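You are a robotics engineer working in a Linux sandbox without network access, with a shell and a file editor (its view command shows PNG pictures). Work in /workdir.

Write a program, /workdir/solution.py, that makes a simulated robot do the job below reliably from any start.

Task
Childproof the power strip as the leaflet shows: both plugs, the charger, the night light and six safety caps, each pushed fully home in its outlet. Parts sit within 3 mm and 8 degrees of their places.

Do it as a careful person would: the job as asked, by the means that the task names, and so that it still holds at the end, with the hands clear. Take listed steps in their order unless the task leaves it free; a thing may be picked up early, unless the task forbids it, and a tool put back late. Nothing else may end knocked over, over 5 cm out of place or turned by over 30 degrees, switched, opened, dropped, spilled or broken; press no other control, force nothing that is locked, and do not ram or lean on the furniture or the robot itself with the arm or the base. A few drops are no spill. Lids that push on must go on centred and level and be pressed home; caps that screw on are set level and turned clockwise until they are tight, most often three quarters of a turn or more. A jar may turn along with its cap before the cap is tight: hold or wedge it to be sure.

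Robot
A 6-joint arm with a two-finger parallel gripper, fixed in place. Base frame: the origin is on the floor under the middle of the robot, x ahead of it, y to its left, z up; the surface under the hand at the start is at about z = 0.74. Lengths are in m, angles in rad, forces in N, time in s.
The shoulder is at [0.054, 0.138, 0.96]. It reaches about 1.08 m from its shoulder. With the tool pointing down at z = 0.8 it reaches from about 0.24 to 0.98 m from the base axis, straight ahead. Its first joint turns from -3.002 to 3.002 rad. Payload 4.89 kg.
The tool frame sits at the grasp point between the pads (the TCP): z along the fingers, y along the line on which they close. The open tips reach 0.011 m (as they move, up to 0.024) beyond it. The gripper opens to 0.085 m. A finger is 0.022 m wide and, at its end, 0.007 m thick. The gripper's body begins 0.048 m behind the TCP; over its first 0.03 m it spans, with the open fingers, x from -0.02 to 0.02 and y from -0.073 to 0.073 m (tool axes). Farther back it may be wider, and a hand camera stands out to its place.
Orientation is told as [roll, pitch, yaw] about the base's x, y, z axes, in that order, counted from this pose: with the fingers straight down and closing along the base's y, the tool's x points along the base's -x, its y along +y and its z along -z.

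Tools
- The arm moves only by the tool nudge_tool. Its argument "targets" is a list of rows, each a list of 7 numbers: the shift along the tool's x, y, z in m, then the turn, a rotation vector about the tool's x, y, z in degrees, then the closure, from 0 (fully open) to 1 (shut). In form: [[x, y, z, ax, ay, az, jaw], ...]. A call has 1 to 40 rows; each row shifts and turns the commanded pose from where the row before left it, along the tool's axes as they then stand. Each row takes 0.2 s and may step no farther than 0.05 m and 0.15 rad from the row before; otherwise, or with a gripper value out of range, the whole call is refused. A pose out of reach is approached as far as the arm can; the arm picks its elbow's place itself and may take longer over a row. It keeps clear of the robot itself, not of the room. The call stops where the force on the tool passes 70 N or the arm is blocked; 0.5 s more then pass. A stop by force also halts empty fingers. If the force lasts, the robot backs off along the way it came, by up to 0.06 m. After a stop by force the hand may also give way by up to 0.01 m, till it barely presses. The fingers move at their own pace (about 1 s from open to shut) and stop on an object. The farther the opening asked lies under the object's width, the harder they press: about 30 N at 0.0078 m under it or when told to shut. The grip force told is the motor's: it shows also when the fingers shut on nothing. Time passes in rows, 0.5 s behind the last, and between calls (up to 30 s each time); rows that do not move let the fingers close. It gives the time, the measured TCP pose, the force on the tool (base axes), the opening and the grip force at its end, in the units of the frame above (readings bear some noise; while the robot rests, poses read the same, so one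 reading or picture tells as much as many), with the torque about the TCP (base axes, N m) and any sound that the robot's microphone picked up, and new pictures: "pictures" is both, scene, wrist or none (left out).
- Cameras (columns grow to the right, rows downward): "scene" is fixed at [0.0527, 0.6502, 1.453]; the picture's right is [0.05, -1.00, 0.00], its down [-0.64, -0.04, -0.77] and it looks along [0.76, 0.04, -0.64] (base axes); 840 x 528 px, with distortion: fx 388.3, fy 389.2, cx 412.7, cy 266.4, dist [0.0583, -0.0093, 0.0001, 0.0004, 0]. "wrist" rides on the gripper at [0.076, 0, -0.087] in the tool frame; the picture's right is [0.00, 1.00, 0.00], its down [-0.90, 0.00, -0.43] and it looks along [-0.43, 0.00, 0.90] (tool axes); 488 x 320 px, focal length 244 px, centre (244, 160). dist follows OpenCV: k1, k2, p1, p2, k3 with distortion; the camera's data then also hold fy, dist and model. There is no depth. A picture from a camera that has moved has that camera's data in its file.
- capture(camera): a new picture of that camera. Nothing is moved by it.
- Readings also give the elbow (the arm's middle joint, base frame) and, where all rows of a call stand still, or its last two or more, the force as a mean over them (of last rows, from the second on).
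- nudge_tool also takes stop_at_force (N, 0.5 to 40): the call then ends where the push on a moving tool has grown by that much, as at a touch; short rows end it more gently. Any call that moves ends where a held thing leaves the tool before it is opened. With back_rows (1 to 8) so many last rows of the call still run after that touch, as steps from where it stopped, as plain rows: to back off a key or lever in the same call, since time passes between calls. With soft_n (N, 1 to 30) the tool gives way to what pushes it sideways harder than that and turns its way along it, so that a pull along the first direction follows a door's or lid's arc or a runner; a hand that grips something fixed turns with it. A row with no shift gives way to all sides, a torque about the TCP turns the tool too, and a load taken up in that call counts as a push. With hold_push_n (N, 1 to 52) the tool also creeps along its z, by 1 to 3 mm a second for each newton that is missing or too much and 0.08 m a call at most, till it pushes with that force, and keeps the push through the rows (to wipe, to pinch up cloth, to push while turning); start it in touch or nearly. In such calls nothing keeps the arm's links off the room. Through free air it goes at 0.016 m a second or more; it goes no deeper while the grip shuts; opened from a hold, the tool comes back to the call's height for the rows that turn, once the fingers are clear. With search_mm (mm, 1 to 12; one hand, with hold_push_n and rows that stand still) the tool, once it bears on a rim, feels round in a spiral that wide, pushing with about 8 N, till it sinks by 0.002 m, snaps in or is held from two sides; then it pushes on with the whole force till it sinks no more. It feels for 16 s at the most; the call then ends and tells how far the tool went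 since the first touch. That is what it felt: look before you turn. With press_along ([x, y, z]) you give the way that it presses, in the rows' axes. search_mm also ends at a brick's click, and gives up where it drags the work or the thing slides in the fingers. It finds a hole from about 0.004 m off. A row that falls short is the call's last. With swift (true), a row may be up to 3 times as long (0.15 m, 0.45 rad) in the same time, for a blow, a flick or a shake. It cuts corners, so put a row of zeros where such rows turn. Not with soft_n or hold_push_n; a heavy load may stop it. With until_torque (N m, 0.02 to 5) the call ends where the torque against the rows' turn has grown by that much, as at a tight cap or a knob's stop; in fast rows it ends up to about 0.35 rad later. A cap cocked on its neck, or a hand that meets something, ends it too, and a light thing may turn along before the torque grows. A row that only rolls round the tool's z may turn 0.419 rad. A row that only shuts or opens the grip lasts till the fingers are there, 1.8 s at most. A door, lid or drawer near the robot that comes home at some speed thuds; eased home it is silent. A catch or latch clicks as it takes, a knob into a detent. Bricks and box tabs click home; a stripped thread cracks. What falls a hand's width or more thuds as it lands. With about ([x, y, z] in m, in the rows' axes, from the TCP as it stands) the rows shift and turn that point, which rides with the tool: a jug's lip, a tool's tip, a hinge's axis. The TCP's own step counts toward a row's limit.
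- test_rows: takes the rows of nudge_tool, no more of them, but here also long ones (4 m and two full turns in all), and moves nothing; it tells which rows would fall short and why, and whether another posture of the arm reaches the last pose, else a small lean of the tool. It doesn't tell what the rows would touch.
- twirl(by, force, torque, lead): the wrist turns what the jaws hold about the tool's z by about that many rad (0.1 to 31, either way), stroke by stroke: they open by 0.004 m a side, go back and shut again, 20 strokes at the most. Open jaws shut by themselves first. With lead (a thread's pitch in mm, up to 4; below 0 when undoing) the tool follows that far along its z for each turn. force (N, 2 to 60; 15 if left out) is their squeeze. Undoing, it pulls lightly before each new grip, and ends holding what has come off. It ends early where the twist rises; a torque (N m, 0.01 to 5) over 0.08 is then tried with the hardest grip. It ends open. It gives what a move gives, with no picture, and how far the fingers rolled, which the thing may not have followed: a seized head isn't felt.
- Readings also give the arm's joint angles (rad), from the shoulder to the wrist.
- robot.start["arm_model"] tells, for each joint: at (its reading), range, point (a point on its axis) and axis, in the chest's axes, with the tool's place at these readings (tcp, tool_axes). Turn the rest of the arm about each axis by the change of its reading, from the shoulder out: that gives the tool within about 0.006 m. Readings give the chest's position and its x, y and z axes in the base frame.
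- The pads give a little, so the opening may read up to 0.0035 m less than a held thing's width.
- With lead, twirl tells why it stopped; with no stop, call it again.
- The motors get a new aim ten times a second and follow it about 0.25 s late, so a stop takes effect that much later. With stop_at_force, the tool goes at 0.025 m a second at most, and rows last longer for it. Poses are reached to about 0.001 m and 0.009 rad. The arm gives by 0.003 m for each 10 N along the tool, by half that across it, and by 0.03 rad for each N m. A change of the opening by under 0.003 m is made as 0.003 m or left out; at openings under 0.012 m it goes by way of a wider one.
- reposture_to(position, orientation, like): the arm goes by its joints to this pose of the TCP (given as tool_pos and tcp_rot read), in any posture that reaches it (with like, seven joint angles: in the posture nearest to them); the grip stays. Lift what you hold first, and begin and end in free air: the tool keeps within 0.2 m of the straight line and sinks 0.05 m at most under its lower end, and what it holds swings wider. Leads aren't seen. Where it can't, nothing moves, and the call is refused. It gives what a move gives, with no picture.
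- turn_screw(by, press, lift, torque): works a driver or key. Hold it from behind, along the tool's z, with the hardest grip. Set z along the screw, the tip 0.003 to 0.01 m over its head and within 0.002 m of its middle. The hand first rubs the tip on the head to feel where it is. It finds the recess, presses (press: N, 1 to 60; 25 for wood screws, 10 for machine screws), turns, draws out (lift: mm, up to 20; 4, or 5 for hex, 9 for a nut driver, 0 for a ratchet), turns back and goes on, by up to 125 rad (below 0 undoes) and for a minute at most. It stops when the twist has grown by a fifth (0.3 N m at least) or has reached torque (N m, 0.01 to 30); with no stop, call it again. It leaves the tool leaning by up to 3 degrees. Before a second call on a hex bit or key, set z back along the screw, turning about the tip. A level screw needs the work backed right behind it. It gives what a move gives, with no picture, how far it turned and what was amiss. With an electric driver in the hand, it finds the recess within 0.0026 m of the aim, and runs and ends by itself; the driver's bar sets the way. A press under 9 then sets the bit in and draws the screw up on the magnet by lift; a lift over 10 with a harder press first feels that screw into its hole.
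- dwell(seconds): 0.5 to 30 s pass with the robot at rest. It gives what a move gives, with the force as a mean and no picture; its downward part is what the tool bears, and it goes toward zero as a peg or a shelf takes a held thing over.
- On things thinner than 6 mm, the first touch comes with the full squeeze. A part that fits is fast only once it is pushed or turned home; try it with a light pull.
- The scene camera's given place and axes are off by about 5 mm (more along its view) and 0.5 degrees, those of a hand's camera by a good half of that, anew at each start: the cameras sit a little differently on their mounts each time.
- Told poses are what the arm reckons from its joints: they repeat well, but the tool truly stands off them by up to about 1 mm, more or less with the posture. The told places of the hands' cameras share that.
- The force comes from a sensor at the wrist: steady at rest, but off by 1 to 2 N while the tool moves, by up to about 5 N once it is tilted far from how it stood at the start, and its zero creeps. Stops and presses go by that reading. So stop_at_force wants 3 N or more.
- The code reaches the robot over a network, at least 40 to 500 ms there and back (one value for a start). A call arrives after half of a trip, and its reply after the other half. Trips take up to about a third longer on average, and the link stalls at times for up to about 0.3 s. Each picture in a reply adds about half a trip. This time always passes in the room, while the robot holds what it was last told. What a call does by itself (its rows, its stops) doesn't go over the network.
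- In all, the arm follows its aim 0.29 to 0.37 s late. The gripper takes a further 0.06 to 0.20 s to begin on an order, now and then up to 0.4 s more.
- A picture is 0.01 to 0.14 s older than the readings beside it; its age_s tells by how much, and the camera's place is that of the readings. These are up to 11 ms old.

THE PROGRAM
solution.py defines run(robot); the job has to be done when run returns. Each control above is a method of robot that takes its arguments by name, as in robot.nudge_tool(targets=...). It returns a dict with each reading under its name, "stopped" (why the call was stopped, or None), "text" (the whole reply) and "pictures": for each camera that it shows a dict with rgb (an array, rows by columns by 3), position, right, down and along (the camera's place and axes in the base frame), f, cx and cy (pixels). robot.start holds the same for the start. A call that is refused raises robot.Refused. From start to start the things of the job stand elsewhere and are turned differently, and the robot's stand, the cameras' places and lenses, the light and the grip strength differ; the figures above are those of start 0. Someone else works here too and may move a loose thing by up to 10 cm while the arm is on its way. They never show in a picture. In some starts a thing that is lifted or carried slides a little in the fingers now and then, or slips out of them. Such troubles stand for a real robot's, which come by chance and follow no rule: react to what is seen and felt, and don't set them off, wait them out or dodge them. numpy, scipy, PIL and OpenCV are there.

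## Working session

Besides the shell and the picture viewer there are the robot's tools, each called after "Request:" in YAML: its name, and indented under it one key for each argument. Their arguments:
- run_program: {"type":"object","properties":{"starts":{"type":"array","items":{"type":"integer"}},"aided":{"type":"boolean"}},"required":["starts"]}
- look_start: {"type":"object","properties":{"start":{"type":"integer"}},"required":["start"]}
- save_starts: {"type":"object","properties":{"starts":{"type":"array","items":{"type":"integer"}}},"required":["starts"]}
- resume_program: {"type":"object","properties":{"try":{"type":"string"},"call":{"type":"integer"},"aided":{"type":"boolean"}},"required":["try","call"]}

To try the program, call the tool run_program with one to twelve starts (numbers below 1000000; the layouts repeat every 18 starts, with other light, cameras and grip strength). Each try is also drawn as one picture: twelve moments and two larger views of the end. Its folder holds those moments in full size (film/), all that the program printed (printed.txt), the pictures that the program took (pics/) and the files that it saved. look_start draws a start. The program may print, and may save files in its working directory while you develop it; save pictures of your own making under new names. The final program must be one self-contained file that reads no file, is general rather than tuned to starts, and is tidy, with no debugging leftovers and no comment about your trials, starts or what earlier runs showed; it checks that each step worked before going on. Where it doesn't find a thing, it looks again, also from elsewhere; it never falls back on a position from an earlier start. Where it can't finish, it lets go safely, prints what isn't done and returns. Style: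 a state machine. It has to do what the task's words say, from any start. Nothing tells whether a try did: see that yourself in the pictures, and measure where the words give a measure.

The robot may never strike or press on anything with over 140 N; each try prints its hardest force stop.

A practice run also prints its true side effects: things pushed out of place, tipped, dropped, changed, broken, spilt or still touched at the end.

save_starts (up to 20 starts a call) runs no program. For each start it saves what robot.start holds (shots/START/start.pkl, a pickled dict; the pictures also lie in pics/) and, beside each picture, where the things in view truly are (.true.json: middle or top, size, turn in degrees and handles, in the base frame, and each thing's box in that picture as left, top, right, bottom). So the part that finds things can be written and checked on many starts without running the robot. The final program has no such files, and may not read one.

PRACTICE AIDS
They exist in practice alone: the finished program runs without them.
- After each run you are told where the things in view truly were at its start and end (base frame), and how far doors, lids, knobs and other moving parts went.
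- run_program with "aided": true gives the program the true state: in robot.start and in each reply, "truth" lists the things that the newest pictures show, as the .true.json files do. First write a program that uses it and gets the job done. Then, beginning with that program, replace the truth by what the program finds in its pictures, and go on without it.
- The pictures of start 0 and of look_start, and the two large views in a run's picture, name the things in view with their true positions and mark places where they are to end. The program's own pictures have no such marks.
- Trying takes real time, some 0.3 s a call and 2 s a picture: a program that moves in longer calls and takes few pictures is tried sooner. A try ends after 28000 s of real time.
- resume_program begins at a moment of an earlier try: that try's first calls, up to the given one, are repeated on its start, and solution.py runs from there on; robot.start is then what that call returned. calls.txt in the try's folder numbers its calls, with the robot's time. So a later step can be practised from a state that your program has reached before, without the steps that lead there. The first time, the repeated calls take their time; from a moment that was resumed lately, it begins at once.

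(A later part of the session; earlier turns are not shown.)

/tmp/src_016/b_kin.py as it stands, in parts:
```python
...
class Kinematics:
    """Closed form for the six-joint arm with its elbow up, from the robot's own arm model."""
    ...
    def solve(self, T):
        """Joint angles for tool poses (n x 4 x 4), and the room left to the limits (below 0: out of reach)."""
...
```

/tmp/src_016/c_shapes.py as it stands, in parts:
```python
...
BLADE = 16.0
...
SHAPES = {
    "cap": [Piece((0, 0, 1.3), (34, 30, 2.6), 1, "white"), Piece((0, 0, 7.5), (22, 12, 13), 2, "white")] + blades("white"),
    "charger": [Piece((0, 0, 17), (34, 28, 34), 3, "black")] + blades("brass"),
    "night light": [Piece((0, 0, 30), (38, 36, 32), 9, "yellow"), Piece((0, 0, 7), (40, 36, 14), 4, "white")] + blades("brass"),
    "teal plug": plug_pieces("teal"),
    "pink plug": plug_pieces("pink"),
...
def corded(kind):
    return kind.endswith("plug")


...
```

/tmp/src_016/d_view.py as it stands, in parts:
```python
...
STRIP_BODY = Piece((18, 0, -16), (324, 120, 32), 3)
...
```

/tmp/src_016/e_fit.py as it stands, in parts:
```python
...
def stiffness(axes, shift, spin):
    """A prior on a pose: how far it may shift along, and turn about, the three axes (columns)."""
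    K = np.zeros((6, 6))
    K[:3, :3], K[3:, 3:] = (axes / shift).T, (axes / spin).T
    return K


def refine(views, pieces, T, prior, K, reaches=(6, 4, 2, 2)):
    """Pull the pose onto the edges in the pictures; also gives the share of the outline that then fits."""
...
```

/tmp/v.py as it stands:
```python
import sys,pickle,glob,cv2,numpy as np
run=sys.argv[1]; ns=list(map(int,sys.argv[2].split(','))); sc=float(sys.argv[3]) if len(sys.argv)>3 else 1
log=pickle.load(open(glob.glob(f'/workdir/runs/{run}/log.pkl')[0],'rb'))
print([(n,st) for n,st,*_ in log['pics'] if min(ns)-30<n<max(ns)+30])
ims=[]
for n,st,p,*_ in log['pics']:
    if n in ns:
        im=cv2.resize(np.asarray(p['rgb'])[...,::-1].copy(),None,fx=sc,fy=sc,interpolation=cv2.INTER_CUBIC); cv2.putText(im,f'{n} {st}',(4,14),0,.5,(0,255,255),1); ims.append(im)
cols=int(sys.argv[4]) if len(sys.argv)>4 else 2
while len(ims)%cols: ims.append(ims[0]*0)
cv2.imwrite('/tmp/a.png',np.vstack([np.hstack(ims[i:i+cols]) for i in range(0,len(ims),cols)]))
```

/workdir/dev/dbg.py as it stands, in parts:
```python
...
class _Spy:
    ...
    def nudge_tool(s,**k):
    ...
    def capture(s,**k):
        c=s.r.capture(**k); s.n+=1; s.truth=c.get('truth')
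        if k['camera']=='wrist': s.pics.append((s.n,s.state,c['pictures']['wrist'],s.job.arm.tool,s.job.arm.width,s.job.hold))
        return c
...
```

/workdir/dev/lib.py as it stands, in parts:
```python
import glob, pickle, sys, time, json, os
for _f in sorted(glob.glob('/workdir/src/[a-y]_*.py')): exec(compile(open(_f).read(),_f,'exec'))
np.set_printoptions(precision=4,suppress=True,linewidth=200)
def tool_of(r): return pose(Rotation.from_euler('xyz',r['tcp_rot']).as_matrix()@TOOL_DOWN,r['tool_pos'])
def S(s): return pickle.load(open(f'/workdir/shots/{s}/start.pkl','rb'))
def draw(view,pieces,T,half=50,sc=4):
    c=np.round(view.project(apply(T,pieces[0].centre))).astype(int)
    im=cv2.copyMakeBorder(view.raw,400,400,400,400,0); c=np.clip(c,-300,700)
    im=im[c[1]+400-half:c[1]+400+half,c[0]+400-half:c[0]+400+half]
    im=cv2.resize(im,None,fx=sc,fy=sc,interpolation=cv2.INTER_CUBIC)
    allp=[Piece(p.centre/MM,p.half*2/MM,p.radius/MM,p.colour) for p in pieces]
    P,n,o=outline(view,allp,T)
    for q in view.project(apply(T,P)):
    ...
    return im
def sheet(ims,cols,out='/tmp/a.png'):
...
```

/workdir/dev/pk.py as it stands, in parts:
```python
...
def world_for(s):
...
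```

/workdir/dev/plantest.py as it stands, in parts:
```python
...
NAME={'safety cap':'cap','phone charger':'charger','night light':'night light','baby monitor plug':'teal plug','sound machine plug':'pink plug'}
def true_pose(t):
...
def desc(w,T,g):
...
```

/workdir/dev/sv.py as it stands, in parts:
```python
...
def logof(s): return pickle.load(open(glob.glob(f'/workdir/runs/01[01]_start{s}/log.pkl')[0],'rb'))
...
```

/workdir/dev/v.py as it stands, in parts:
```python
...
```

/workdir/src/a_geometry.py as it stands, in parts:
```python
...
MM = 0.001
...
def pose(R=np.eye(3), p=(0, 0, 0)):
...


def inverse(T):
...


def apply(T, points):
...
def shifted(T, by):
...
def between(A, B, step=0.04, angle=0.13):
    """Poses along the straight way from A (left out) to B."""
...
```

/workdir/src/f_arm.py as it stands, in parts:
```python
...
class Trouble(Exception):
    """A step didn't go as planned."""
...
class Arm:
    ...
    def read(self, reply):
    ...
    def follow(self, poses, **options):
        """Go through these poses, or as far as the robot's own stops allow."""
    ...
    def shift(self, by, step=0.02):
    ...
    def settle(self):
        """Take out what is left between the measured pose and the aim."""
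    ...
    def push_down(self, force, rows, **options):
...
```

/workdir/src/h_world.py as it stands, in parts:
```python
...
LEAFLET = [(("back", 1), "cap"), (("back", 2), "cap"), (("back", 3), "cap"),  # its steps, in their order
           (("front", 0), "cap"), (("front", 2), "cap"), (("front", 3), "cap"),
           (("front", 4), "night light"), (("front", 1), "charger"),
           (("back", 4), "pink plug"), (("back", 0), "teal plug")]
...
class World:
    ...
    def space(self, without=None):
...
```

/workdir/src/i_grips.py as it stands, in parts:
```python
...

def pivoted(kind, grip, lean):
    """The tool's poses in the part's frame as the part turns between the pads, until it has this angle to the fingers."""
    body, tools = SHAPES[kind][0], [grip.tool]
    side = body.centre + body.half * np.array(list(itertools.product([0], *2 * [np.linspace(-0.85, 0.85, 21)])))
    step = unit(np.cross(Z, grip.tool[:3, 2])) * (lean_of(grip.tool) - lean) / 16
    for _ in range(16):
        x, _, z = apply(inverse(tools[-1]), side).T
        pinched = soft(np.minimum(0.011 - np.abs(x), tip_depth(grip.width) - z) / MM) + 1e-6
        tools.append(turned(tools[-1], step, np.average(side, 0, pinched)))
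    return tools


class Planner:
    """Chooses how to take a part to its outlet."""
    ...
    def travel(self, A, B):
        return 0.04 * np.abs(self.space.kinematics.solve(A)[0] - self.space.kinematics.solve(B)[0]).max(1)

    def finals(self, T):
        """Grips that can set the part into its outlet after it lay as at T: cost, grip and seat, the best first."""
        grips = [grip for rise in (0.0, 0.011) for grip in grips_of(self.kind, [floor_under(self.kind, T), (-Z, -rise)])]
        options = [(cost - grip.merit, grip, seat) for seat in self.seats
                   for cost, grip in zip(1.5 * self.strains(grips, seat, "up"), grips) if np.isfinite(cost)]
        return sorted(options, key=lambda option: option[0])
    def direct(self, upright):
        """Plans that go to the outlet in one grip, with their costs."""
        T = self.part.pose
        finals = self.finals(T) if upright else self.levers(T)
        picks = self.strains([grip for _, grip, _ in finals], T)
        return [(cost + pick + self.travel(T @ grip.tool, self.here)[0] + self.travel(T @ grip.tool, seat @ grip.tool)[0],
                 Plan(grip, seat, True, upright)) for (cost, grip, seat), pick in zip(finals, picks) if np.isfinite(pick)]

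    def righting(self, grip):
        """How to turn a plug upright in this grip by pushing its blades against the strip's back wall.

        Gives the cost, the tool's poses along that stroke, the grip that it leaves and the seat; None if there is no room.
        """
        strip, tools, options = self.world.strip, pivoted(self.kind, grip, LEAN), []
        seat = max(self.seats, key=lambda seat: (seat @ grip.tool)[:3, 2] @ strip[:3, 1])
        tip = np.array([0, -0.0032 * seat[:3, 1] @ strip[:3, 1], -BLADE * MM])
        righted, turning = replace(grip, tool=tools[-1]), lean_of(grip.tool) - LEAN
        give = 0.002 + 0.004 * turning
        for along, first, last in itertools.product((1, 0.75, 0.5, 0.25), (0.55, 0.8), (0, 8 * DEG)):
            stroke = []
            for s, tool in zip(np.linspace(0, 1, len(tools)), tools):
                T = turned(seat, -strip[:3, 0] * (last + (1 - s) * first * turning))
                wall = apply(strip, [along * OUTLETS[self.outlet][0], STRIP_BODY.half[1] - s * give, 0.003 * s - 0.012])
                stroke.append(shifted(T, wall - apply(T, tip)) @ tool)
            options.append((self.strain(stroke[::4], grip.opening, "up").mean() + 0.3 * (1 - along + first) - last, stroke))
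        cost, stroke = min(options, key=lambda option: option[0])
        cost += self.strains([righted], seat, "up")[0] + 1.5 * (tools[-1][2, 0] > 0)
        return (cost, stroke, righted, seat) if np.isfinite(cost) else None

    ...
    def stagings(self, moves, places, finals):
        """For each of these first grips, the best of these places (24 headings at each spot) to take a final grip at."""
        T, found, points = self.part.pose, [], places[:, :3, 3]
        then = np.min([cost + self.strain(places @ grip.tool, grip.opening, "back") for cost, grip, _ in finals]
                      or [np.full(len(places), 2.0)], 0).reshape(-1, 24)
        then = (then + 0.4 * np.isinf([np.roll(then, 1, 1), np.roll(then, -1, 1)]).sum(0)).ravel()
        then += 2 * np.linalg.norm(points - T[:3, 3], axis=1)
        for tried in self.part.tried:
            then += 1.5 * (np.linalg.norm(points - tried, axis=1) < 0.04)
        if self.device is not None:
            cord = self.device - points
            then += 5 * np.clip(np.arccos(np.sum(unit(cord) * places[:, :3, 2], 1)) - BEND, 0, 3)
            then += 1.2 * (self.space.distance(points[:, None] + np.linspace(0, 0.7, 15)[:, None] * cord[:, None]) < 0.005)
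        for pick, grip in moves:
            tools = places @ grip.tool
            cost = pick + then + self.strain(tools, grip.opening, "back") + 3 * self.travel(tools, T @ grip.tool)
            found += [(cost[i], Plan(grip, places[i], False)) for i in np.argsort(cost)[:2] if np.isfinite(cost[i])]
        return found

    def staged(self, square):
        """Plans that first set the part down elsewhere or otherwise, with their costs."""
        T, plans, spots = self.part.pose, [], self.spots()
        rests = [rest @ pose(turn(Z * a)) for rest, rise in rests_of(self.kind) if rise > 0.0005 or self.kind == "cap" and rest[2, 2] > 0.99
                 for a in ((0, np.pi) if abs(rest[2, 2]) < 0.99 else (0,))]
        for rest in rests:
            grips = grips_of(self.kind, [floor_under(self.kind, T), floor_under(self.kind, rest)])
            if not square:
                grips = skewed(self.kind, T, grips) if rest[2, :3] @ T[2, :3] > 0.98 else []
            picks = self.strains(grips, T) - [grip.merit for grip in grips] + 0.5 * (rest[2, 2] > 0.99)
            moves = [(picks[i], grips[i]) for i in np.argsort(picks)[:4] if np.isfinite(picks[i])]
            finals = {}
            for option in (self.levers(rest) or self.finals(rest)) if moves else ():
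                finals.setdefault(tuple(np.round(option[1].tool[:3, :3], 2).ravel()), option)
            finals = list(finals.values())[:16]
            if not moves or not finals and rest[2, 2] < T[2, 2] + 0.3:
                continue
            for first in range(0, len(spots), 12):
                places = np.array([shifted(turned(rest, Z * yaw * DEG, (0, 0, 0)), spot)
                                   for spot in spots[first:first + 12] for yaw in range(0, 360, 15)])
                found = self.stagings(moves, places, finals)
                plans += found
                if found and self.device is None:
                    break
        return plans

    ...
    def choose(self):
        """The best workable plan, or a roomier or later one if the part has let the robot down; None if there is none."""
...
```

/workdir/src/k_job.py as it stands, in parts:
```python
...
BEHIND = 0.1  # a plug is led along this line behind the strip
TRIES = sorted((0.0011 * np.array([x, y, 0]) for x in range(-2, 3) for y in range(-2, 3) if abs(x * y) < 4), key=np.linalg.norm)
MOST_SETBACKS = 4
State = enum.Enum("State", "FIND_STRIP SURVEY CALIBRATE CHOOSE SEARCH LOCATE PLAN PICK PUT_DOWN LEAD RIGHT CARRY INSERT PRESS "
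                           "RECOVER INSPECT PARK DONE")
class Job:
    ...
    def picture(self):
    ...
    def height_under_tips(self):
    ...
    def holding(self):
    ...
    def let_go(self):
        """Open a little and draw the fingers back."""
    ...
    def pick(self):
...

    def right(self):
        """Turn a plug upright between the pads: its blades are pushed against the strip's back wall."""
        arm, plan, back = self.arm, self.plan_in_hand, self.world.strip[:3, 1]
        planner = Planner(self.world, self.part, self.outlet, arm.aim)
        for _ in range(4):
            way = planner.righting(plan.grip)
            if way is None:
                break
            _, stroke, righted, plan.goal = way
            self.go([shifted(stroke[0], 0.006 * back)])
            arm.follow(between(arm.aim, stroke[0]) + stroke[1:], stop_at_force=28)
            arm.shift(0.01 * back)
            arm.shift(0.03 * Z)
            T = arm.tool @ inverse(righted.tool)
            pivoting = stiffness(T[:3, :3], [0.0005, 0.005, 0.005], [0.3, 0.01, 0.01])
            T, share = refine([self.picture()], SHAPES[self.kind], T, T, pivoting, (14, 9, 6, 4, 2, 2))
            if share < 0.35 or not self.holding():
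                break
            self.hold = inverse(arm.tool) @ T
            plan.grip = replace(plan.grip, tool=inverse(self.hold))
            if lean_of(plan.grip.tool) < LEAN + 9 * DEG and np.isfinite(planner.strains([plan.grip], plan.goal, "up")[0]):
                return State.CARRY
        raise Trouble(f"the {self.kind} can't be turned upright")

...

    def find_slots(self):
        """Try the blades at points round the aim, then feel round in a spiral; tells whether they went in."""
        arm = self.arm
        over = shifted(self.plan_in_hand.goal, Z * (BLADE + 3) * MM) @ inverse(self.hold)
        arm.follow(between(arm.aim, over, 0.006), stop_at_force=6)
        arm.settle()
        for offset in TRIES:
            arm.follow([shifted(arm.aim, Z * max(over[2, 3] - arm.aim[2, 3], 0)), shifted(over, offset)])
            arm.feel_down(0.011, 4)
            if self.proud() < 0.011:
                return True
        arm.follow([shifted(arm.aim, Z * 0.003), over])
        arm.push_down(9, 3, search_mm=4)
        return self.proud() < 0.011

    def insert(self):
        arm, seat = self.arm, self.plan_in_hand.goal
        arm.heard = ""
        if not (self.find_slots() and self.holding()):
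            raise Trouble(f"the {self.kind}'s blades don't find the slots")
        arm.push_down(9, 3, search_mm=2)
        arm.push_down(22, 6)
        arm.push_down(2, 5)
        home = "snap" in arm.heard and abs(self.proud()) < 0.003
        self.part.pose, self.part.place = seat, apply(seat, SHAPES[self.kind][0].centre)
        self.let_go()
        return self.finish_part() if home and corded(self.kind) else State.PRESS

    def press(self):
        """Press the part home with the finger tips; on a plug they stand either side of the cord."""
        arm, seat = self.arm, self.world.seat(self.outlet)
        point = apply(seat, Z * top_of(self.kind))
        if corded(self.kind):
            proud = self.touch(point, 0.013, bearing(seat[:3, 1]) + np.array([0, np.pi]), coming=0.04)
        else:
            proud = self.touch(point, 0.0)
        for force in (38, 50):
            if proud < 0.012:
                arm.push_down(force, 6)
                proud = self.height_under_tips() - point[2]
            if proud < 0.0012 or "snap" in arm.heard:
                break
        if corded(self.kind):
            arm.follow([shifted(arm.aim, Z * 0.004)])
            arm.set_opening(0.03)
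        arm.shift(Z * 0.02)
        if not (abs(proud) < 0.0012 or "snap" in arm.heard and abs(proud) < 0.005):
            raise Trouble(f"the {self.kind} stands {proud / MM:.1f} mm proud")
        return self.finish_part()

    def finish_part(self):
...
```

```bash
cd /workdir && cat > dev/d.sh <<'EOF'
#!/bin/bash
# dev/d.sh RUN [from-pattern] : detail with pecks collapsed
awk -v pat="${2:-.}" '$0~pat{on=1} on{ if ($0~/FNone tips/ && $0~/row [0-9]+: force/) {n++; last=$0; next} if(n){print substr(last,1,90) " x" n; n=0} if($0~/cpu0.[0-9]\] (locate|carry|lead) *$/) next; print substr($0,1,170)}' /workdir/runs/$1/detail.txt
EOF
chmod +x dev/d.sh; dev/d.sh 018_start3 "night light" | head -120
```

```text
[56s #28-28 cpu0.0] choose ('front', 4) ('night light', array([0.843, 0.128, 0.763]), 0.85) loose 10
   #33 recognise night light n2 share 0.89 at [0.873 0.132 0.759] tilt 90.3 err [ 0.4 -0.   0.6] yaw 0.4 truetilt 90
[65s #33-33 cpu0.2] plan final True sq True w38 m1.04 tilt 45>45 to [0.867 0.31  0.772]
     #36 refine pick share 0.63 tips moved 2.5 turn 0.9
[78s #33-39 cpu0.1] pick w38.1 F40.9
     #84 FNone tips [ 0.7  1.6 -0.1] f[1.6, -3.6, 0.4] w38.1  stopped in row 4: force;  x21
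     #86 F9 tips [ -0.   -1.6 -10.5] f[1.9, -2.6, 0.5] w38.1  stopped in row 3: it sank and bears again, or is held from two sides; e i
        mean force: [0.49, -3.34, 5.09] | the tool went since the first touch: [-0.0016, -0.0017, -0.0105]
     #87 F9 tips [  0.2  -1.3 -11.6] f[-5.6, -4.9, 6.9] w38.1  
        mean force: [-0.42, -3.61, 6.82] | the tool went since the first touch: [0.0008, 0.0003, -0.0011]
     #88 F22 tips [ -0.1  -1.2 -16. ] f[-5.1, -4.3, 20.5] w38.1 snap 
     #89 F2 tips [ -0.   -1.2 -16.1] f[-3.2, -5.3, 0.5] w38.1  
[184s #40-91 cpu0.1] insert 
     #97 FNone fing [-0.5  0.8  0.1] f[0.0, 0.2, 1.2] w0.0  stopped in row 7: force; 
     #98 F5 fing [-0.2  0.9  0. ] f[-0.8, 0.3, 5.7] w0.0  
     #99 F38 fing [-0.6  1.2 -0.1] f[-9.3, -2.0, 38.8] w0.0  
     #100 F5 fing [-0.5  0.9  0. ] f[-0.6, 0.1, 4.6] w0.0  
[202s #91-101 cpu0.1] press 
[202s #101-101 cpu0.0] choose ('back', 4) ('pink plug', array([1.059, 0.319, 0.752]), 0.91) loose 9
   #106 recognise pink plug n2 share 0.87 at [1.05  0.33  0.749] tilt 87.6 err [-0.4  0.8  0.5] yaw -0.5 truetilt 90
[211s #106-106 cpu7.3] plan final False sq False w26 m-1.21 tilt 43>35 to [0.916 0.106 0.749]
     #110 refine pick share 0.94 tips moved 0.7 turn 0.7
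[238s #106-113 cpu0.2] pick w38.7 F44.0
     #116 FNone tips [ 179.2 -183.4  -19.5] f[2.0, 0.2, -1.0] w38.4  stopped in row 5: for x1
     #117 F1.5 tips [ 179.5 -183.4  -20.1] f[1.4, 0.2, 3.6] w38.4  
[261s #113-119 cpu0.1] put_down 
[270s #124-124 cpu0.0] choose ('back', 4) ('pink plug', array([0.993, 0.152, 0.751]), 0.9) loose 9
   #128 recognise pink plug n2 share 0.87 at [0.984 0.137 0.75 ] tilt 90.0 err [-0.4  1.1  1.3] yaw -0.3 truetilt 90
[275s #128-128 cpu6.3] plan final False sq True w26 m0.95 tilt 15>15 to [0.935 0.086 0.749]
     #131 refine pick share 0.88 tips moved 0.1 turn 0.1
[292s #128-134 cpu0.1] pick w25.9 F43.3
     #136 FNone tips [ 207.3 -184.4  -21.4] f[0.6, -0.9, 0.4] w25.9  stopped in row 5: for x1
     #137 F1.5 tips [ 207.3 -184.4  -21.4] f[0.8, -0.8, 2.6] w25.9  
[301s #134-139 cpu0.0] put_down 
[310s #144-144 cpu0.0] choose ('back', 4) ('pink plug', array([0.983, 0.133, 0.751]), 0.9) loose 9
   #148 recognise pink plug n2 share 0.79 at [0.975 0.118 0.751] tilt 89.9 err [-0.2  0.6  0.7] yaw 0.5 truetilt 86
[315s #148-148 cpu6.5] plan final False sq True w26 m0.98 tilt 10>10 to [0.935 0.086 0.749]
     #151 refine pick share 0.85 tips moved 0.3 turn 0.1
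[336s #148-154 cpu0.1] pick w25.9 F42.9
     #156 FNone tips [ 206.5 -183.5  -21. ] f[0.8, -0.4, 1.4] w25.9  stopped in row 5: for x1
     #157 F1.5 tips [ 206.5 -183.5  -21. ] f[1.1, -0.3, 2.6] w25.9  
[344s #154-159 cpu0.0] put_down 
[353s #164-164 cpu0.0] choose ('back', 4) ('pink plug', array([0.98 , 0.127, 0.751]), 0.89) loose 9
   #168 recognise pink plug n2 share 0.92 at [0.971 0.114 0.75 ] tilt 83.7 err [-0.7  0.9  0.9] yaw -1.0 truetilt 85
[362s #168-168 cpu2.7] plan final True sq True w26 m0.81 tilt 8>90 to [0.907 0.351 0.772]
     #171 refine pick share 0.75 tips moved 0.5 turn 0.4
[380s #168-174 cpu0.1] pick w26.9 F43.5
     #177 FNone tips [-28.5   2.3  19.3] f[10.5, 10.3, 1.3] w25.9  
     #180 righted share 0.82 lean 14.6 tip [-0.8  3.5 16.4] tilt pred 7.8 fit 4.4 (4.4) true 14 err [-0.8  1.1 -0.4]
[392s #175-180 cpu0.2] right 
     #182 cord in the way False
     #227 FNone tips [ 0.9  1.8 -0. ] f[1.5, -0.8, 0.5] w25.9  stopped in row 4: force;  x21
     #229 F9 tips [-0.8  4.5 -5.9] f[1.4, -0.9, 0.9] w25.9  stopped in row 3: it sank and bears again, or is held from two sides; e i
        mean force: [1.05, -0.18, 6.68] | the tool went since the first touch: [0.0021, 0.0025, -0.0054]
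     #230 F9 tips [-0.6  3.6 -7.8] f[2.2, -1.2, 7.7] w25.9  
        mean force: [-0.49, -2.36, 7.18] | the tool went since the first touch: [-0.0032, -0.0019, -0.0028]
     #231 F22 tips [-0.8  3.8 -8.5] f[-2.6, -2.9, 21.0] w25.9  
     #232 F2 tips [-0.8  3.6 -8.6] f[2.7, -1.6, 2.3] w25.9  
[496s #183-234 cpu0.1] insert 
     #238 FNone fing [ 0.8 -0.2  7.8] f[1.3, -0.4, 0.4] w12.8  stopped in row 4: force; 
     #239 F5 fing [ 0.8 -0.3  7.8] f[0.2, -0.6, 4.8] w12.8  
     #240 F38 fing [ 1.  -2.2  0.4] f[-1.3, -1.8, 4.1] w12.8 snap stopped in row 6: the force on the tool passed its limit at 70 N (the readings are from af
     #241 F5 fing [ 1.1 -1.4  0.3] f[0.4, -0.9, 4.1] w12.8  
[512s #234-244 cpu0.0] press 
[512s #244-244 cpu0.0] choose ('back', 0) ('teal plug', array([0.722, 0.656, 0.752]), 0.89) loose 8
   #249 recognise teal plug n2 share 0.92 at [0.737 0.654 0.75 ] tilt 90.0 err [-0.4  0.4  0.6] yaw -0.8 truetilt 90
[522s #249-249 cpu3.3] plan final True sq True w26 m0.70 tilt 10>80 to [0.749 0.509 0.772]
     #252 refine pick share 0.90 tips moved 0.7 turn 0.9
[536s #249-255 cpu0.1] pick w25.9 F40.7
     #257 FNone tips [-0.5  3.6 12.5] f[10.5, 8.7, -1.1] w25.9  
     #260 righted share 0.91 lean 20.0 tip [-0.7  5.  18.4] tilt pred 7.7 fit 9.7 (9.7) true 10 err [-0.9  2.  -1.2]
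[551s #255-260 cpu0.2] right 
     #262 cord in the way False
     #289 FNone tips [-0.8  2.1 -5.8] f[2.2, -0.8, 0.5] w25.9  stopped in row 4: force;  x12
     #290 F9 tips [ -0.6   2.3 -12.9] f[-2.3, 0.1, 6.0] w25.9  
        mean force: [-0.34, -2.32, 7.12] | the tool went since the first touch: [0.0002, -0.0004, -0.0062] | stops so far: 1, the hardest at 70 N
     #291 F22 tips [ -0.6   2.4 -16.7] f[-6.3, -3.8, 22.4] w25.9 snap 
     #292 F2 tips [ -0.7   2.3 -16.7] f[0.9, -0.9, 2.5] w25.9  
[618s #263-294 cpu0.1] insert 
[618s #294-294 cpu0.0] choose None None loose 7
[623s #294-296 cpu0.0] park 
Not done: cap in the back row, outlet 2; cap in the back row, outlet 3; cap in the back row, outlet 4; cap in the front row, outlet 1; cap in the front row, outlet 3; cap
```

```bash
cd /workdir && python3 dev/v.py 018_start3 110,122,124,142,144,162,164,171,180 0.9 3
```

```text
[(104, 'locate'), (106, 'locate'), (110, 'pick'), (122, 'locate'), (124, 'locate'), (126, 'locate'), (128, 'locate'), (131, 'pick'), (142, 'locate'), (144, 'locate'), (146, 'locate'), (148, 'locate'), (151, 'pick'), (162, 'locate'), (164, 'locate'), (166, 'locate'), (168, 'locate'), (171, 'pick'), (180, 'right'), (182, 'carry')]
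```

View /tmp/a.png

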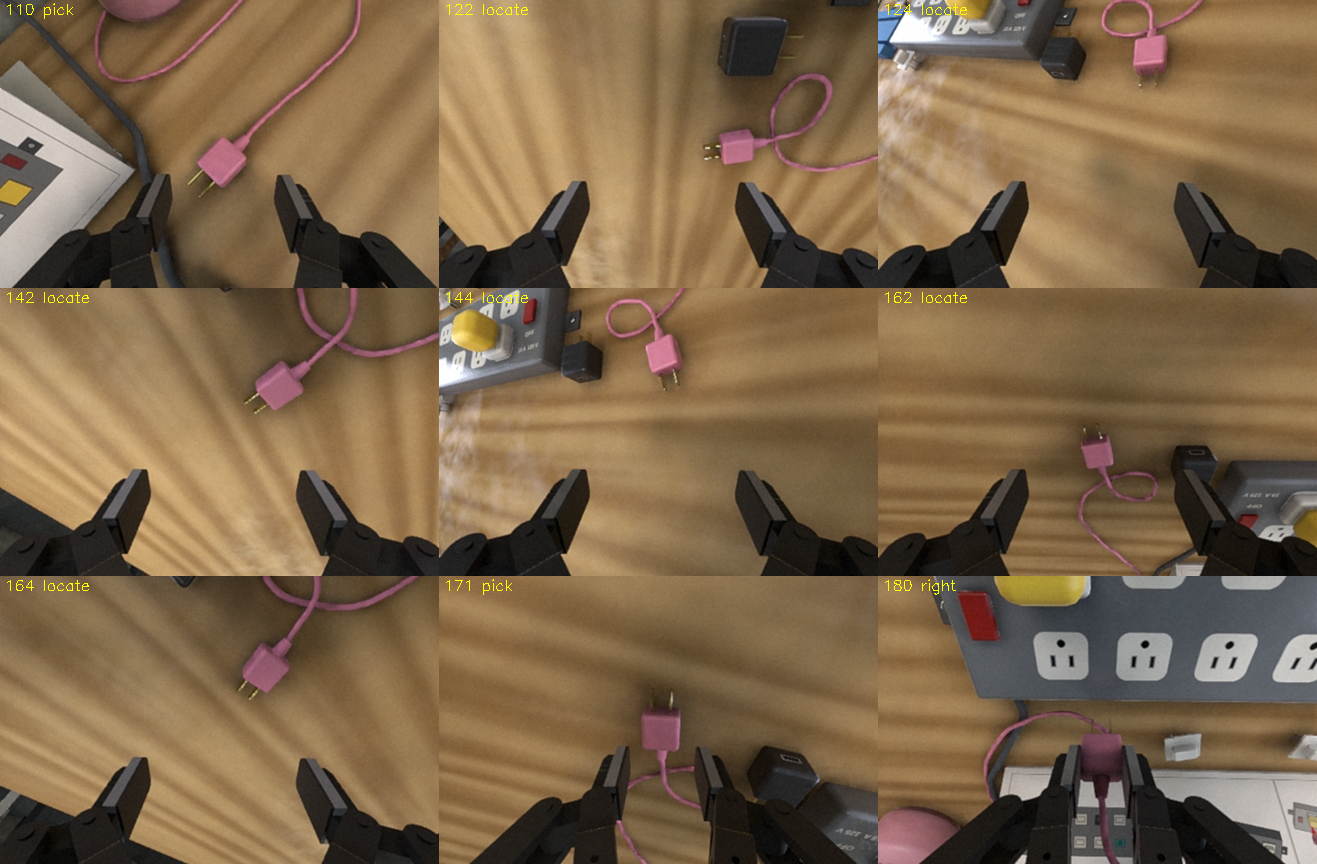

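```bash
cd /workdir && sed -n '222,226p' runs/016_start2/calls.txt | cut -c1-420; python3 - <<'EOF'
exec(open('/workdir/dev/lib.py').read())
print(np.array(S(0)['arm_model']['range']))
log=pickle.load(open('/workdir/runs/018_start3/log.pkl','rb')); K=Kinematics(log['start'])
for n,st,p,t,w,h in log['pics']:
    if n in(110,122): print(n,st,K.solve(t)[0])
EOF
sed -n '114,117p' runs/018_start3/calls.txt | cut -c1-300
cat > solution.py <<'EOF'
import numpy as np
from scipy.spatial.transform import Rotation
def run(robot):
    s=robot.start
    R=Rotation.from_euler('xyz',s['tcp_rot']).as_matrix()@np.diag([-1.,1,-1])
    down=(-R[2]).tolist(); j=1-0.027/0.085
    z0=np.array(s['tool_pos'])
    for F in (4,):
        r=robot.nudge_tool(targets=[[0,0,0,0,0,0,j]]*3,hold_push_n=F,press_along=down,search_mm=4)
        print(F,r['time_s']-s['time_s'],(np.array(r['tool_pos'])-z0)*1000,r['stopped'],[l for l in r['text'].split('\n') if 'mean' in l or 'went' in l])
EOF
```

```text
222 441.9 s nudge_tool
223 459.5 s nudge_tool
224 468.1 s nudge_tool
225 470.1 s nudge_tool
226 471.5 s nudge_tool
[[-2.9671  2.9671]
 [-1.6581  1.9548]
 [ 0.      0.    ]
 [ 0.0349  2.8623]
 [-1.1519  4.7648]
 [-2.9671  2.9671]
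 [-3.0543  3.0543]]
110 pick [[ 0.2138  1.3492  0.6302  2.7237  1.692  -2.8075]]
122 locate [[0.0154 1.031  0.8342 1.9838 1.697  0.7952]]
114 247.1 s nudge_tool
115 253.8 s nudge_tool
116 255.6 s nudge_tool
117 257.1 s nudge_tool
```

Request:
resume_program:
  try: "016_start2"
  call: 222

```text
start 2: the program ran to its end; ended at 460 s after 1 calls; force stops 0; side effects: ps light is still touched; picture: runs/019_start2/film.png
truly, at the start (base frame, m): safety cap middle [0.367, 0.619, 0.755], turned -104.0 degrees; safety cap middle [0.578, 0.569, 0.751], turned 50.0 degrees; safety cap middle [0.562, 0.441, 0.755], turned -67.0 degrees; safety cap middle [0.626, 0.801, 0.755], turned 116.0 degrees; safety cap middle [0.502, 0.467, 0.755], turned 118.0 degrees; safety cap middle [0.697, 0.314, 0.755], turned 23.0 degrees; phone charger middle [0.809, 0.258, 0.754], turned -60.0 degrees; night light middle [0.859, 0.143, 0.758], turned -89.0 degrees; baby monitor plug middle [0.692, 0.659, 0.749], turned -114.0 degrees; sound machine plug middle [1.02, 0.282, 0.749], turned 54.0 degrees
truly, at the end (base frame, m): safety cap middle [0.716, 0.459, 0.771], turned -45.0 degrees; safety cap middle [0.756, 0.419, 0.771], turned 135.0 degrees; safety cap middle [0.718, 0.54, 0.771], turned -45.0 degrees; safety cap middle [0.637, 0.538, 0.771], turned 135.0 degrees; safety cap middle [0.797, 0.46, 0.771], turned 134.0 degrees; safety cap middle [0.757, 0.5, 0.771], turned -45.0 degrees; phone charger middle [0.809, 0.258, 0.754], turned -60.0 degrees; night light middle [0.802, 0.386, 0.803], turned 138.0 degrees; baby monitor plug middle [0.692, 0.659, 0.749], turned -114.0 degrees; sound machine plug middle [1.02, 0.282, 0.749], turned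 54.0 degrees; leaflet middle [0.918, 0.678, 0.873], turned -45.0 degrees; sound machine cord middle [1.144, 0.286, 0.743]; cap holder middle [0.52, 0.661, 0.75], turned -45.0 degrees; sound machine middle [1.209, 0.392, 0.773], turned -36.0 degrees; baby monitor cord middle [0.642, 0.78, 0.744]
4 17.900000000000034 [ 1.1  0.  -1.6] None ['mean force: [0.58, -0.33, 4.37]', 'the tool went since the first touch: [0.0013, -0.0002, -0.0001]']
```

```bash
cd /workdir && cat > solution.py <<'EOF'
import numpy as np, cv2
from scipy.spatial.transform import Rotation
def run(robot):
    s=robot.start
    R=Rotation.from_euler('xyz',s['tcp_rot']).as_matrix()@np.diag([-1.,1,-1])
    down=(-R[2]); j=1-0.027/0.085
    z0=np.array(s['tool_pos'])
    def show(tag,r=None):
        c=robot.capture(camera='wrist'); t=[x for x in c['truth'] if x['name']=='night light'][0]
        print(tag,t['centre'],t['yaw'],t['tilt'],r and ((np.array(r['tool_pos'])-z0)*1000).round(1),r and r['contact_force'],r and r['moment'])
    show('start')
    r=robot.nudge_tool(targets=[[*(down*.003),0,0,0,j]]*3,stop_at_force=4); show('touch',r)
    r=robot.nudge_tool(targets=[[0,0,0,0,0,0,j]]*4,hold_push_n=8,press_along=down.tolist()); show('8N',r)
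    r=robot.nudge_tool(targets=[[0,0,0,0,0,0,j]]*3,hold_push_n=8,press_along=down.tolist(),search_mm=1.5); show('search1.5',r); print(r['time_s']-s['time_s'],r['stopped'])
EOF
```

```text
(no output)
```

Request:
resume_program:
  try: "016_start2"
  call: 222
  aided: true

```text
start 2: the program ran to its end; ended at 463 s after 7 calls; force stops 0; side effects: ps light is still touched; picture: runs/020_start2/film.png
truly, at the start (base frame, m): safety cap middle [0.367, 0.619, 0.755], turned -104.0 degrees; safety cap middle [0.578, 0.569, 0.751], turned 50.0 degrees; safety cap middle [0.562, 0.441, 0.755], turned -67.0 degrees; safety cap middle [0.626, 0.801, 0.755], turned 116.0 degrees; safety cap middle [0.502, 0.467, 0.755], turned 118.0 degrees; safety cap middle [0.697, 0.314, 0.755], turned 23.0 degrees; phone charger middle [0.809, 0.258, 0.754], turned -60.0 degrees; night light middle [0.859, 0.143, 0.758], turned -89.0 degrees; baby monitor plug middle [0.692, 0.659, 0.749], turned -114.0 degrees; sound machine plug middle [1.02, 0.282, 0.749], turned 54.0 degrees
truly, at the end (base frame, m): safety cap middle [0.716, 0.459, 0.771], turned -45.0 degrees; safety cap middle [0.756, 0.419, 0.771], turned 135.0 degrees; safety cap middle [0.718, 0.54, 0.771], turned -45.0 degrees; safety cap middle [0.637, 0.538, 0.771], turned 135.0 degrees; safety cap middle [0.797, 0.46, 0.771], turned 134.0 degrees; safety cap middle [0.757, 0.5, 0.771], turned -45.0 degrees; phone charger middle [0.809, 0.258, 0.754], turned -60.0 degrees; night light middle [0.801, 0.385, 0.803], turned 137.0 degrees; baby monitor plug middle [0.692, 0.659, 0.749], turned -114.0 degrees; sound machine plug middle [1.02, 0.282, 0.749], turned 54.0 degrees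; leaflet middle [0.918, 0.678, 0.873], turned -45.0 degrees; sound machine cord middle [1.144, 0.286, 0.743]; cap holder middle [0.52, 0.661, 0.75], turned -45.0 degrees; sound machine middle [1.209, 0.392, 0.773], turned -36.0 degrees; baby monitor cord middle [0.642, 0.78, 0.744]
start [0.801, 0.385, 0.804] 136.0 10 None None None
touch [0.801, 0.385, 0.803] 136.0 10 [ 0.2  0.1 -1.4] [1.0, -0.4, 1.6] [-0.01, 0.07, 0.01]
8N [0.801, 0.385, 0.803] 136.0 10 [-0.1 -0.1 -1.6] [-0.6, -0.8, 8.1] [0.04, 0.07, 0.04]
search1.5 [0.801, 0.385, 0.803] 137.0 13 [-0.4 -1.  -2.2] [3.3, 0.3, 7.0] [0.3, -0.24, 0.04]
21.100000000000023 None
```

```bash
cd /workdir
python3 - <<'EOF'
p='src/k_job.py'; s=open(p).read()
a=s.index('    def find_slots(self'); b=s.index('    def press(self')
s=s[:a]+'''    def insert(self):
        arm, seat = self.arm, self.plan_in_hand.goal
        arm.follow(between(arm.aim, shifted(seat, Z * (BLADE + 2.5) * MM) @ inverse(self.hold), 0.006), stop_at_force=6)
        arm.settle()
        arm.heard = ""
        arm.push_down(9, 3, search_mm=4)
        if self.proud() > 0.011 or not self.holding():
            raise Trouble(f"the {self.kind}'s blades don't find the slots")
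        arm.push_down(22, 6)
        arm.push_down(2, 5)
        home = "snap" in arm.heard and abs(self.proud()) < 0.003
        self.part.pose, self.part.place = seat, apply(seat, SHAPES[self.kind][0].centre)
        self.let_go()
        return self.finish_part() if home and corded(self.kind) else State.PRESS

'''+s[b:]
s=s.replace('''TRIES = sorted((0.0011 * np.array([x, y, 0]) for x in range(-2, 3) for y in range(-2, 3) if abs(x * y) < 4), key=np.linalg.norm)
''','')
s=s.replace('''        for force in (38, 50):
            if proud < 0.012:
                arm.push_down(force, 6)
                proud = self.height_under_tips() - point[2]
            if proud < 0.0012 or "snap" in arm.heard:
                break
''','''        for force in (15, 24, 33, 42, 50):
            if proud > 0.012 or force > 33 and (proud < 0.0012 or "snap" in arm.heard):
                break
            arm.push_down(force, 5)
            if force > 24:
                proud = self.height_under_tips() - point[2]
''')
a=s.index('            arm.shift(0.01 * back)'); b=s.index('            if share < 0.35')
s=s[:a]+'''            pushed = arm.tool
            arm.shift(0.01 * back)
            arm.shift(0.03 * Z)
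            T, share = self.righted_pose(righted, pushed)
'''+s[b:]
s=s.replace('''    def right(self):''','''    def righted_pose(self, grip, pushed):
        """The held plug's pose and its fit, from a picture and from where the tool stood while the blades bore on the wall."""
        T, pieces = self.arm.tool @ inverse(grip.tool), SHAPES[self.kind]
        wall = self.arm.tool @ inverse(pushed) @ self.world.strip @ pose(p=Y * STRIP_BODY.half[1])
        tip, out = apply(T, blade_corner(grip)), wall[:3, 1]
        contact = np.r_[out, np.cross(tip - apply(T, pieces[0].centre), out)] / 0.0002
        K = np.vstack([stiffness(T[:3, :3], [0.0003, 0.004, 0.004], [0.3, 0.01, 0.01]), contact])
        return refine([self.picture()], pieces, T, shifted(T, out * (out @ (wall[:3, 3] - tip))), K, (14, 9, 6, 4, 2, 2))

    def right(self):''')
open(p,'w').write(s)

p='src/i_grips.py'; s=open(p).read()
s=s.replace('''def pivoted(''','''def blade_corner(grip):
    """The corner of the blades' tips on the side that the hand leans to, in the part's frame."""
    return np.array([0, -np.sign(grip.tool[1, 2]) * 0.0032, -BLADE * MM])


def pivoted(''')
s=s.replace('''        tip = np.array([0, -0.0032 * seat[:3, 1] @ strip[:3, 1], -BLADE * MM])
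''','')
s=s.replace("wall - apply(T, tip)) @ tool)","wall - apply(T, blade_corner(grip))) @ tool)")
s=s.replace('''        return 0.04 * np.abs(self.space.kinematics.solve(A)[0] - self.space.kinematics.solve(B)[0]).max(1)
''','''        return 0.04 * np.abs(self.space.kinematics.solve(A)[0] - self.space.kinematics.solve(B)[0]).max(1)

    def haul(self, A, B):
        """The cost of carrying the part between these tool poses; a wrist that goes the long way round loops a cord."""
        cost = self.travel(A, B)
        return cost + 5 * (corded(self.kind) & (cost > 0.04 * np.pi))
''')
s=s.replace("self.travel(T @ grip.tool, seat @ grip.tool)[0],","self.haul(T @ grip.tool, seat @ grip.tool)[0],")
s=s.replace("3 * self.travel(tools, T @ grip.tool)","3 * self.haul(tools, T @ grip.tool)")
s=s.replace("for i in np.argsort(picks)[:4] if","for i in np.argsort(picks)[:8] if")
open(p,'w').write(s)
EOF
cat > dev/pk4.py <<'EOF'
exec(open('/workdir/dev/plantest.py').read().split("if __name__")[0])
exec(open('/workdir/dev/pk.py').read().split("if __name__")[0])
for s in map(int,sys.argv[1:]):
    w,views=world_for(s); log=logof(s); tr={}
    for p,t,wd,trr in log['views']:
        for x in trr or []:
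            if x['name'] in NAME: tr[NAME[x['name']]]=x
    out=[]
    for outlet,kind in LEAFLET[8:]:
        part=[p for p in w.loose if p.kind==kind][0]; part.pose=true_pose(tr[kind]); txt=kind[:2]; t0=time.time()
        for k in range(4):
            PL=Planner(w,part,outlet,views[0].tool); pl=PL.choose()
            if pl is None: txt+=' NONE'; break
            K=w.kinematics; dq=(K.solve(pl.goal@pl.grip.tool)[0]-K.solve(part.pose@pl.grip.tool)[0])[0,5]
            txt+=f" [{'' if pl.grip.square else 'SKEW '}{'' if pl.upright else 'RIGHT '}m{pl.grip.merit:.1f} {desc(w,part.pose,pl.grip)[4:]}>{desc(w,pl.goal,pl.grip)[4:]} dq{np.degrees(dq):.0f} cam{'F' if pl.grip.tool[2,0]<0 else 'B'}"+('' if pl.final else f" uv{apply(inverse(w.strip),pl.goal[:3,3])[:2].round(2)} d{np.linalg.norm(PL.device-pl.goal[:3,3]):.2f}")+']'
            if pl.final: break
            part.pose=pl.goal; part.place=pl.goal[:3,3]
        out.append(txt+f' {time.time()-t0:.0f}s'); w.loose.remove(part); w.home[outlet]=kind
    print(s,' '.join(out),flush=True)
EOF
(python3 dev/pk4.py 0 1 2 3 4 5 6 7 8 > /tmp/o1 & python3 dev/pk4.py 9 10 11 12 13 14 15 16 17 > /tmp/o2; wait; cat /tmp/o1 /tmp/o2)
```

```text
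0 pi [m0.7 40>40 dq-44 camB uv[ 0.14 -0.19] d0.53] [RIGHT m0.7 10>80 dq-16 camF] 18s te [SKEW m-0.0 15>15 dq58 camB uv[-0.2   0.06] d0.30] [RIGHT m0.9 0>90 dq34 camF] 17s
1 pi [m1.0 5>5 dq-78 camF uv[ 0.38 -0.03] d0.34] [RIGHT m0.7 10>80 dq32 camF] 19s te [m1.0 5>5 dq54 camB uv[-0.09 -0.16] d0.50] [m0.1 50>40 dq13 camF] 15s
2 pi [SKEW m-0.2 35>35 dq-51 camF uv[ 0.26 -0.05] d0.39] [RIGHT m0.9 0>90 dq6 camF] 17s te [m0.1 50>40 dq102 camF] 0s
3 pi [SKEW m-1.1 45>45 dq-6 camB uv[ 0.08 -0.12] d0.52] [RIGHT m0.4 30>60 dq-66 camF] 19s te [m0.1 50>40 dq120 camF] 0s
4 pi [SKEW m-0.7 40>40 dq-82 camF uv[ 0.29 -0.14] d0.44] [RIGHT m0.9 0>90 dq31 camF] 16s te [SKEW m-0.2 25>25 dq126 camF uv[-0.44 -0.11] d0.46] [RIGHT m0.9 0>90 dq-20 camF] 17s
5 pi [RIGHT m0.7 10>80 dq-56 camF] 4s te [RIGHT m0.9 0>90 dq77 camF] 4s
6 pi [RIGHT m0.9 0>90 dq-67 camF] 4s te [RIGHT m0.9 0>90 dq80 camF] 4s
7 pi [m0.9 20>20 dq-52 camF uv[ 0.23 -0.08] d0.40] [RIGHT m0.7 10>80 dq3 camF] 17s te [RIGHT m0.9 0>90 dq76 camF] 4s
8 pi [m0.8 30>30 dq-79 camF uv[ 0.23 -0.08] d0.39] [RIGHT m0.7 10>80 dq12 camF] 17s te [RIGHT m0.9 0>90 dq82 camF] 5s
9 pi [m0.7 35>35 dq-61 camF uv[ 0.26 -0.05] d0.37] [RIGHT m0.9 0>90 dq21 camF] 18s te [m0.8 25>25 dq77 camF uv[-0.3   0.03] d0.31] [RIGHT m0.9 0>90 dq-1 camF] 16s
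10 pi [m1.0 15>15 dq-83 camF uv[0.32 0.  ] d0.32] [RIGHT m0.9 0>90 dq43 camF] 18s te [m0.6 60>30 dq70 camF] 0s
11 pi [RIGHT m0.7 10>80 dq-82 camF] 4s te [RIGHT m0.9 0>90 dq72 camF] 4s
12 pi [RIGHT m0.9 0>90 dq-78 camF] 5s te [m0.1 45>45 dq87 camF] 0s
13 pi [SKEW m-0.2 30>30 dq-81 camF uv[ 0.23 -0.08] d0.40] [RIGHT m0.9 0>90 dq23 camF] 17s te [m0.6 50>40 dq115 camF] 0s
14 pi [SKEW m-1.3 30>30 dq-90 camF uv[0.26 0.  ] d0.37] [RIGHT m0.9 0>90 dq13 camF] 16s te [RIGHT m0.7 10>80 dq91 camF] 4s
15 pi [RIGHT m0.9 0>90 dq-69 camF] 4s te [RIGHT m0.9 0>90 dq82 camF] 4s
16 pi [m0.8 25>25 dq-96 camF uv[ 0.23 -0.08] d0.42] [RIGHT m0.7 10>80 dq12 camF] 17s te [m0.1 50>40 dq80 camF] 0s
17 pi [RIGHT m0.9 0>90 dq-37 camF] 4s te [m0.6 60>30 dq83 camF] 0s
```

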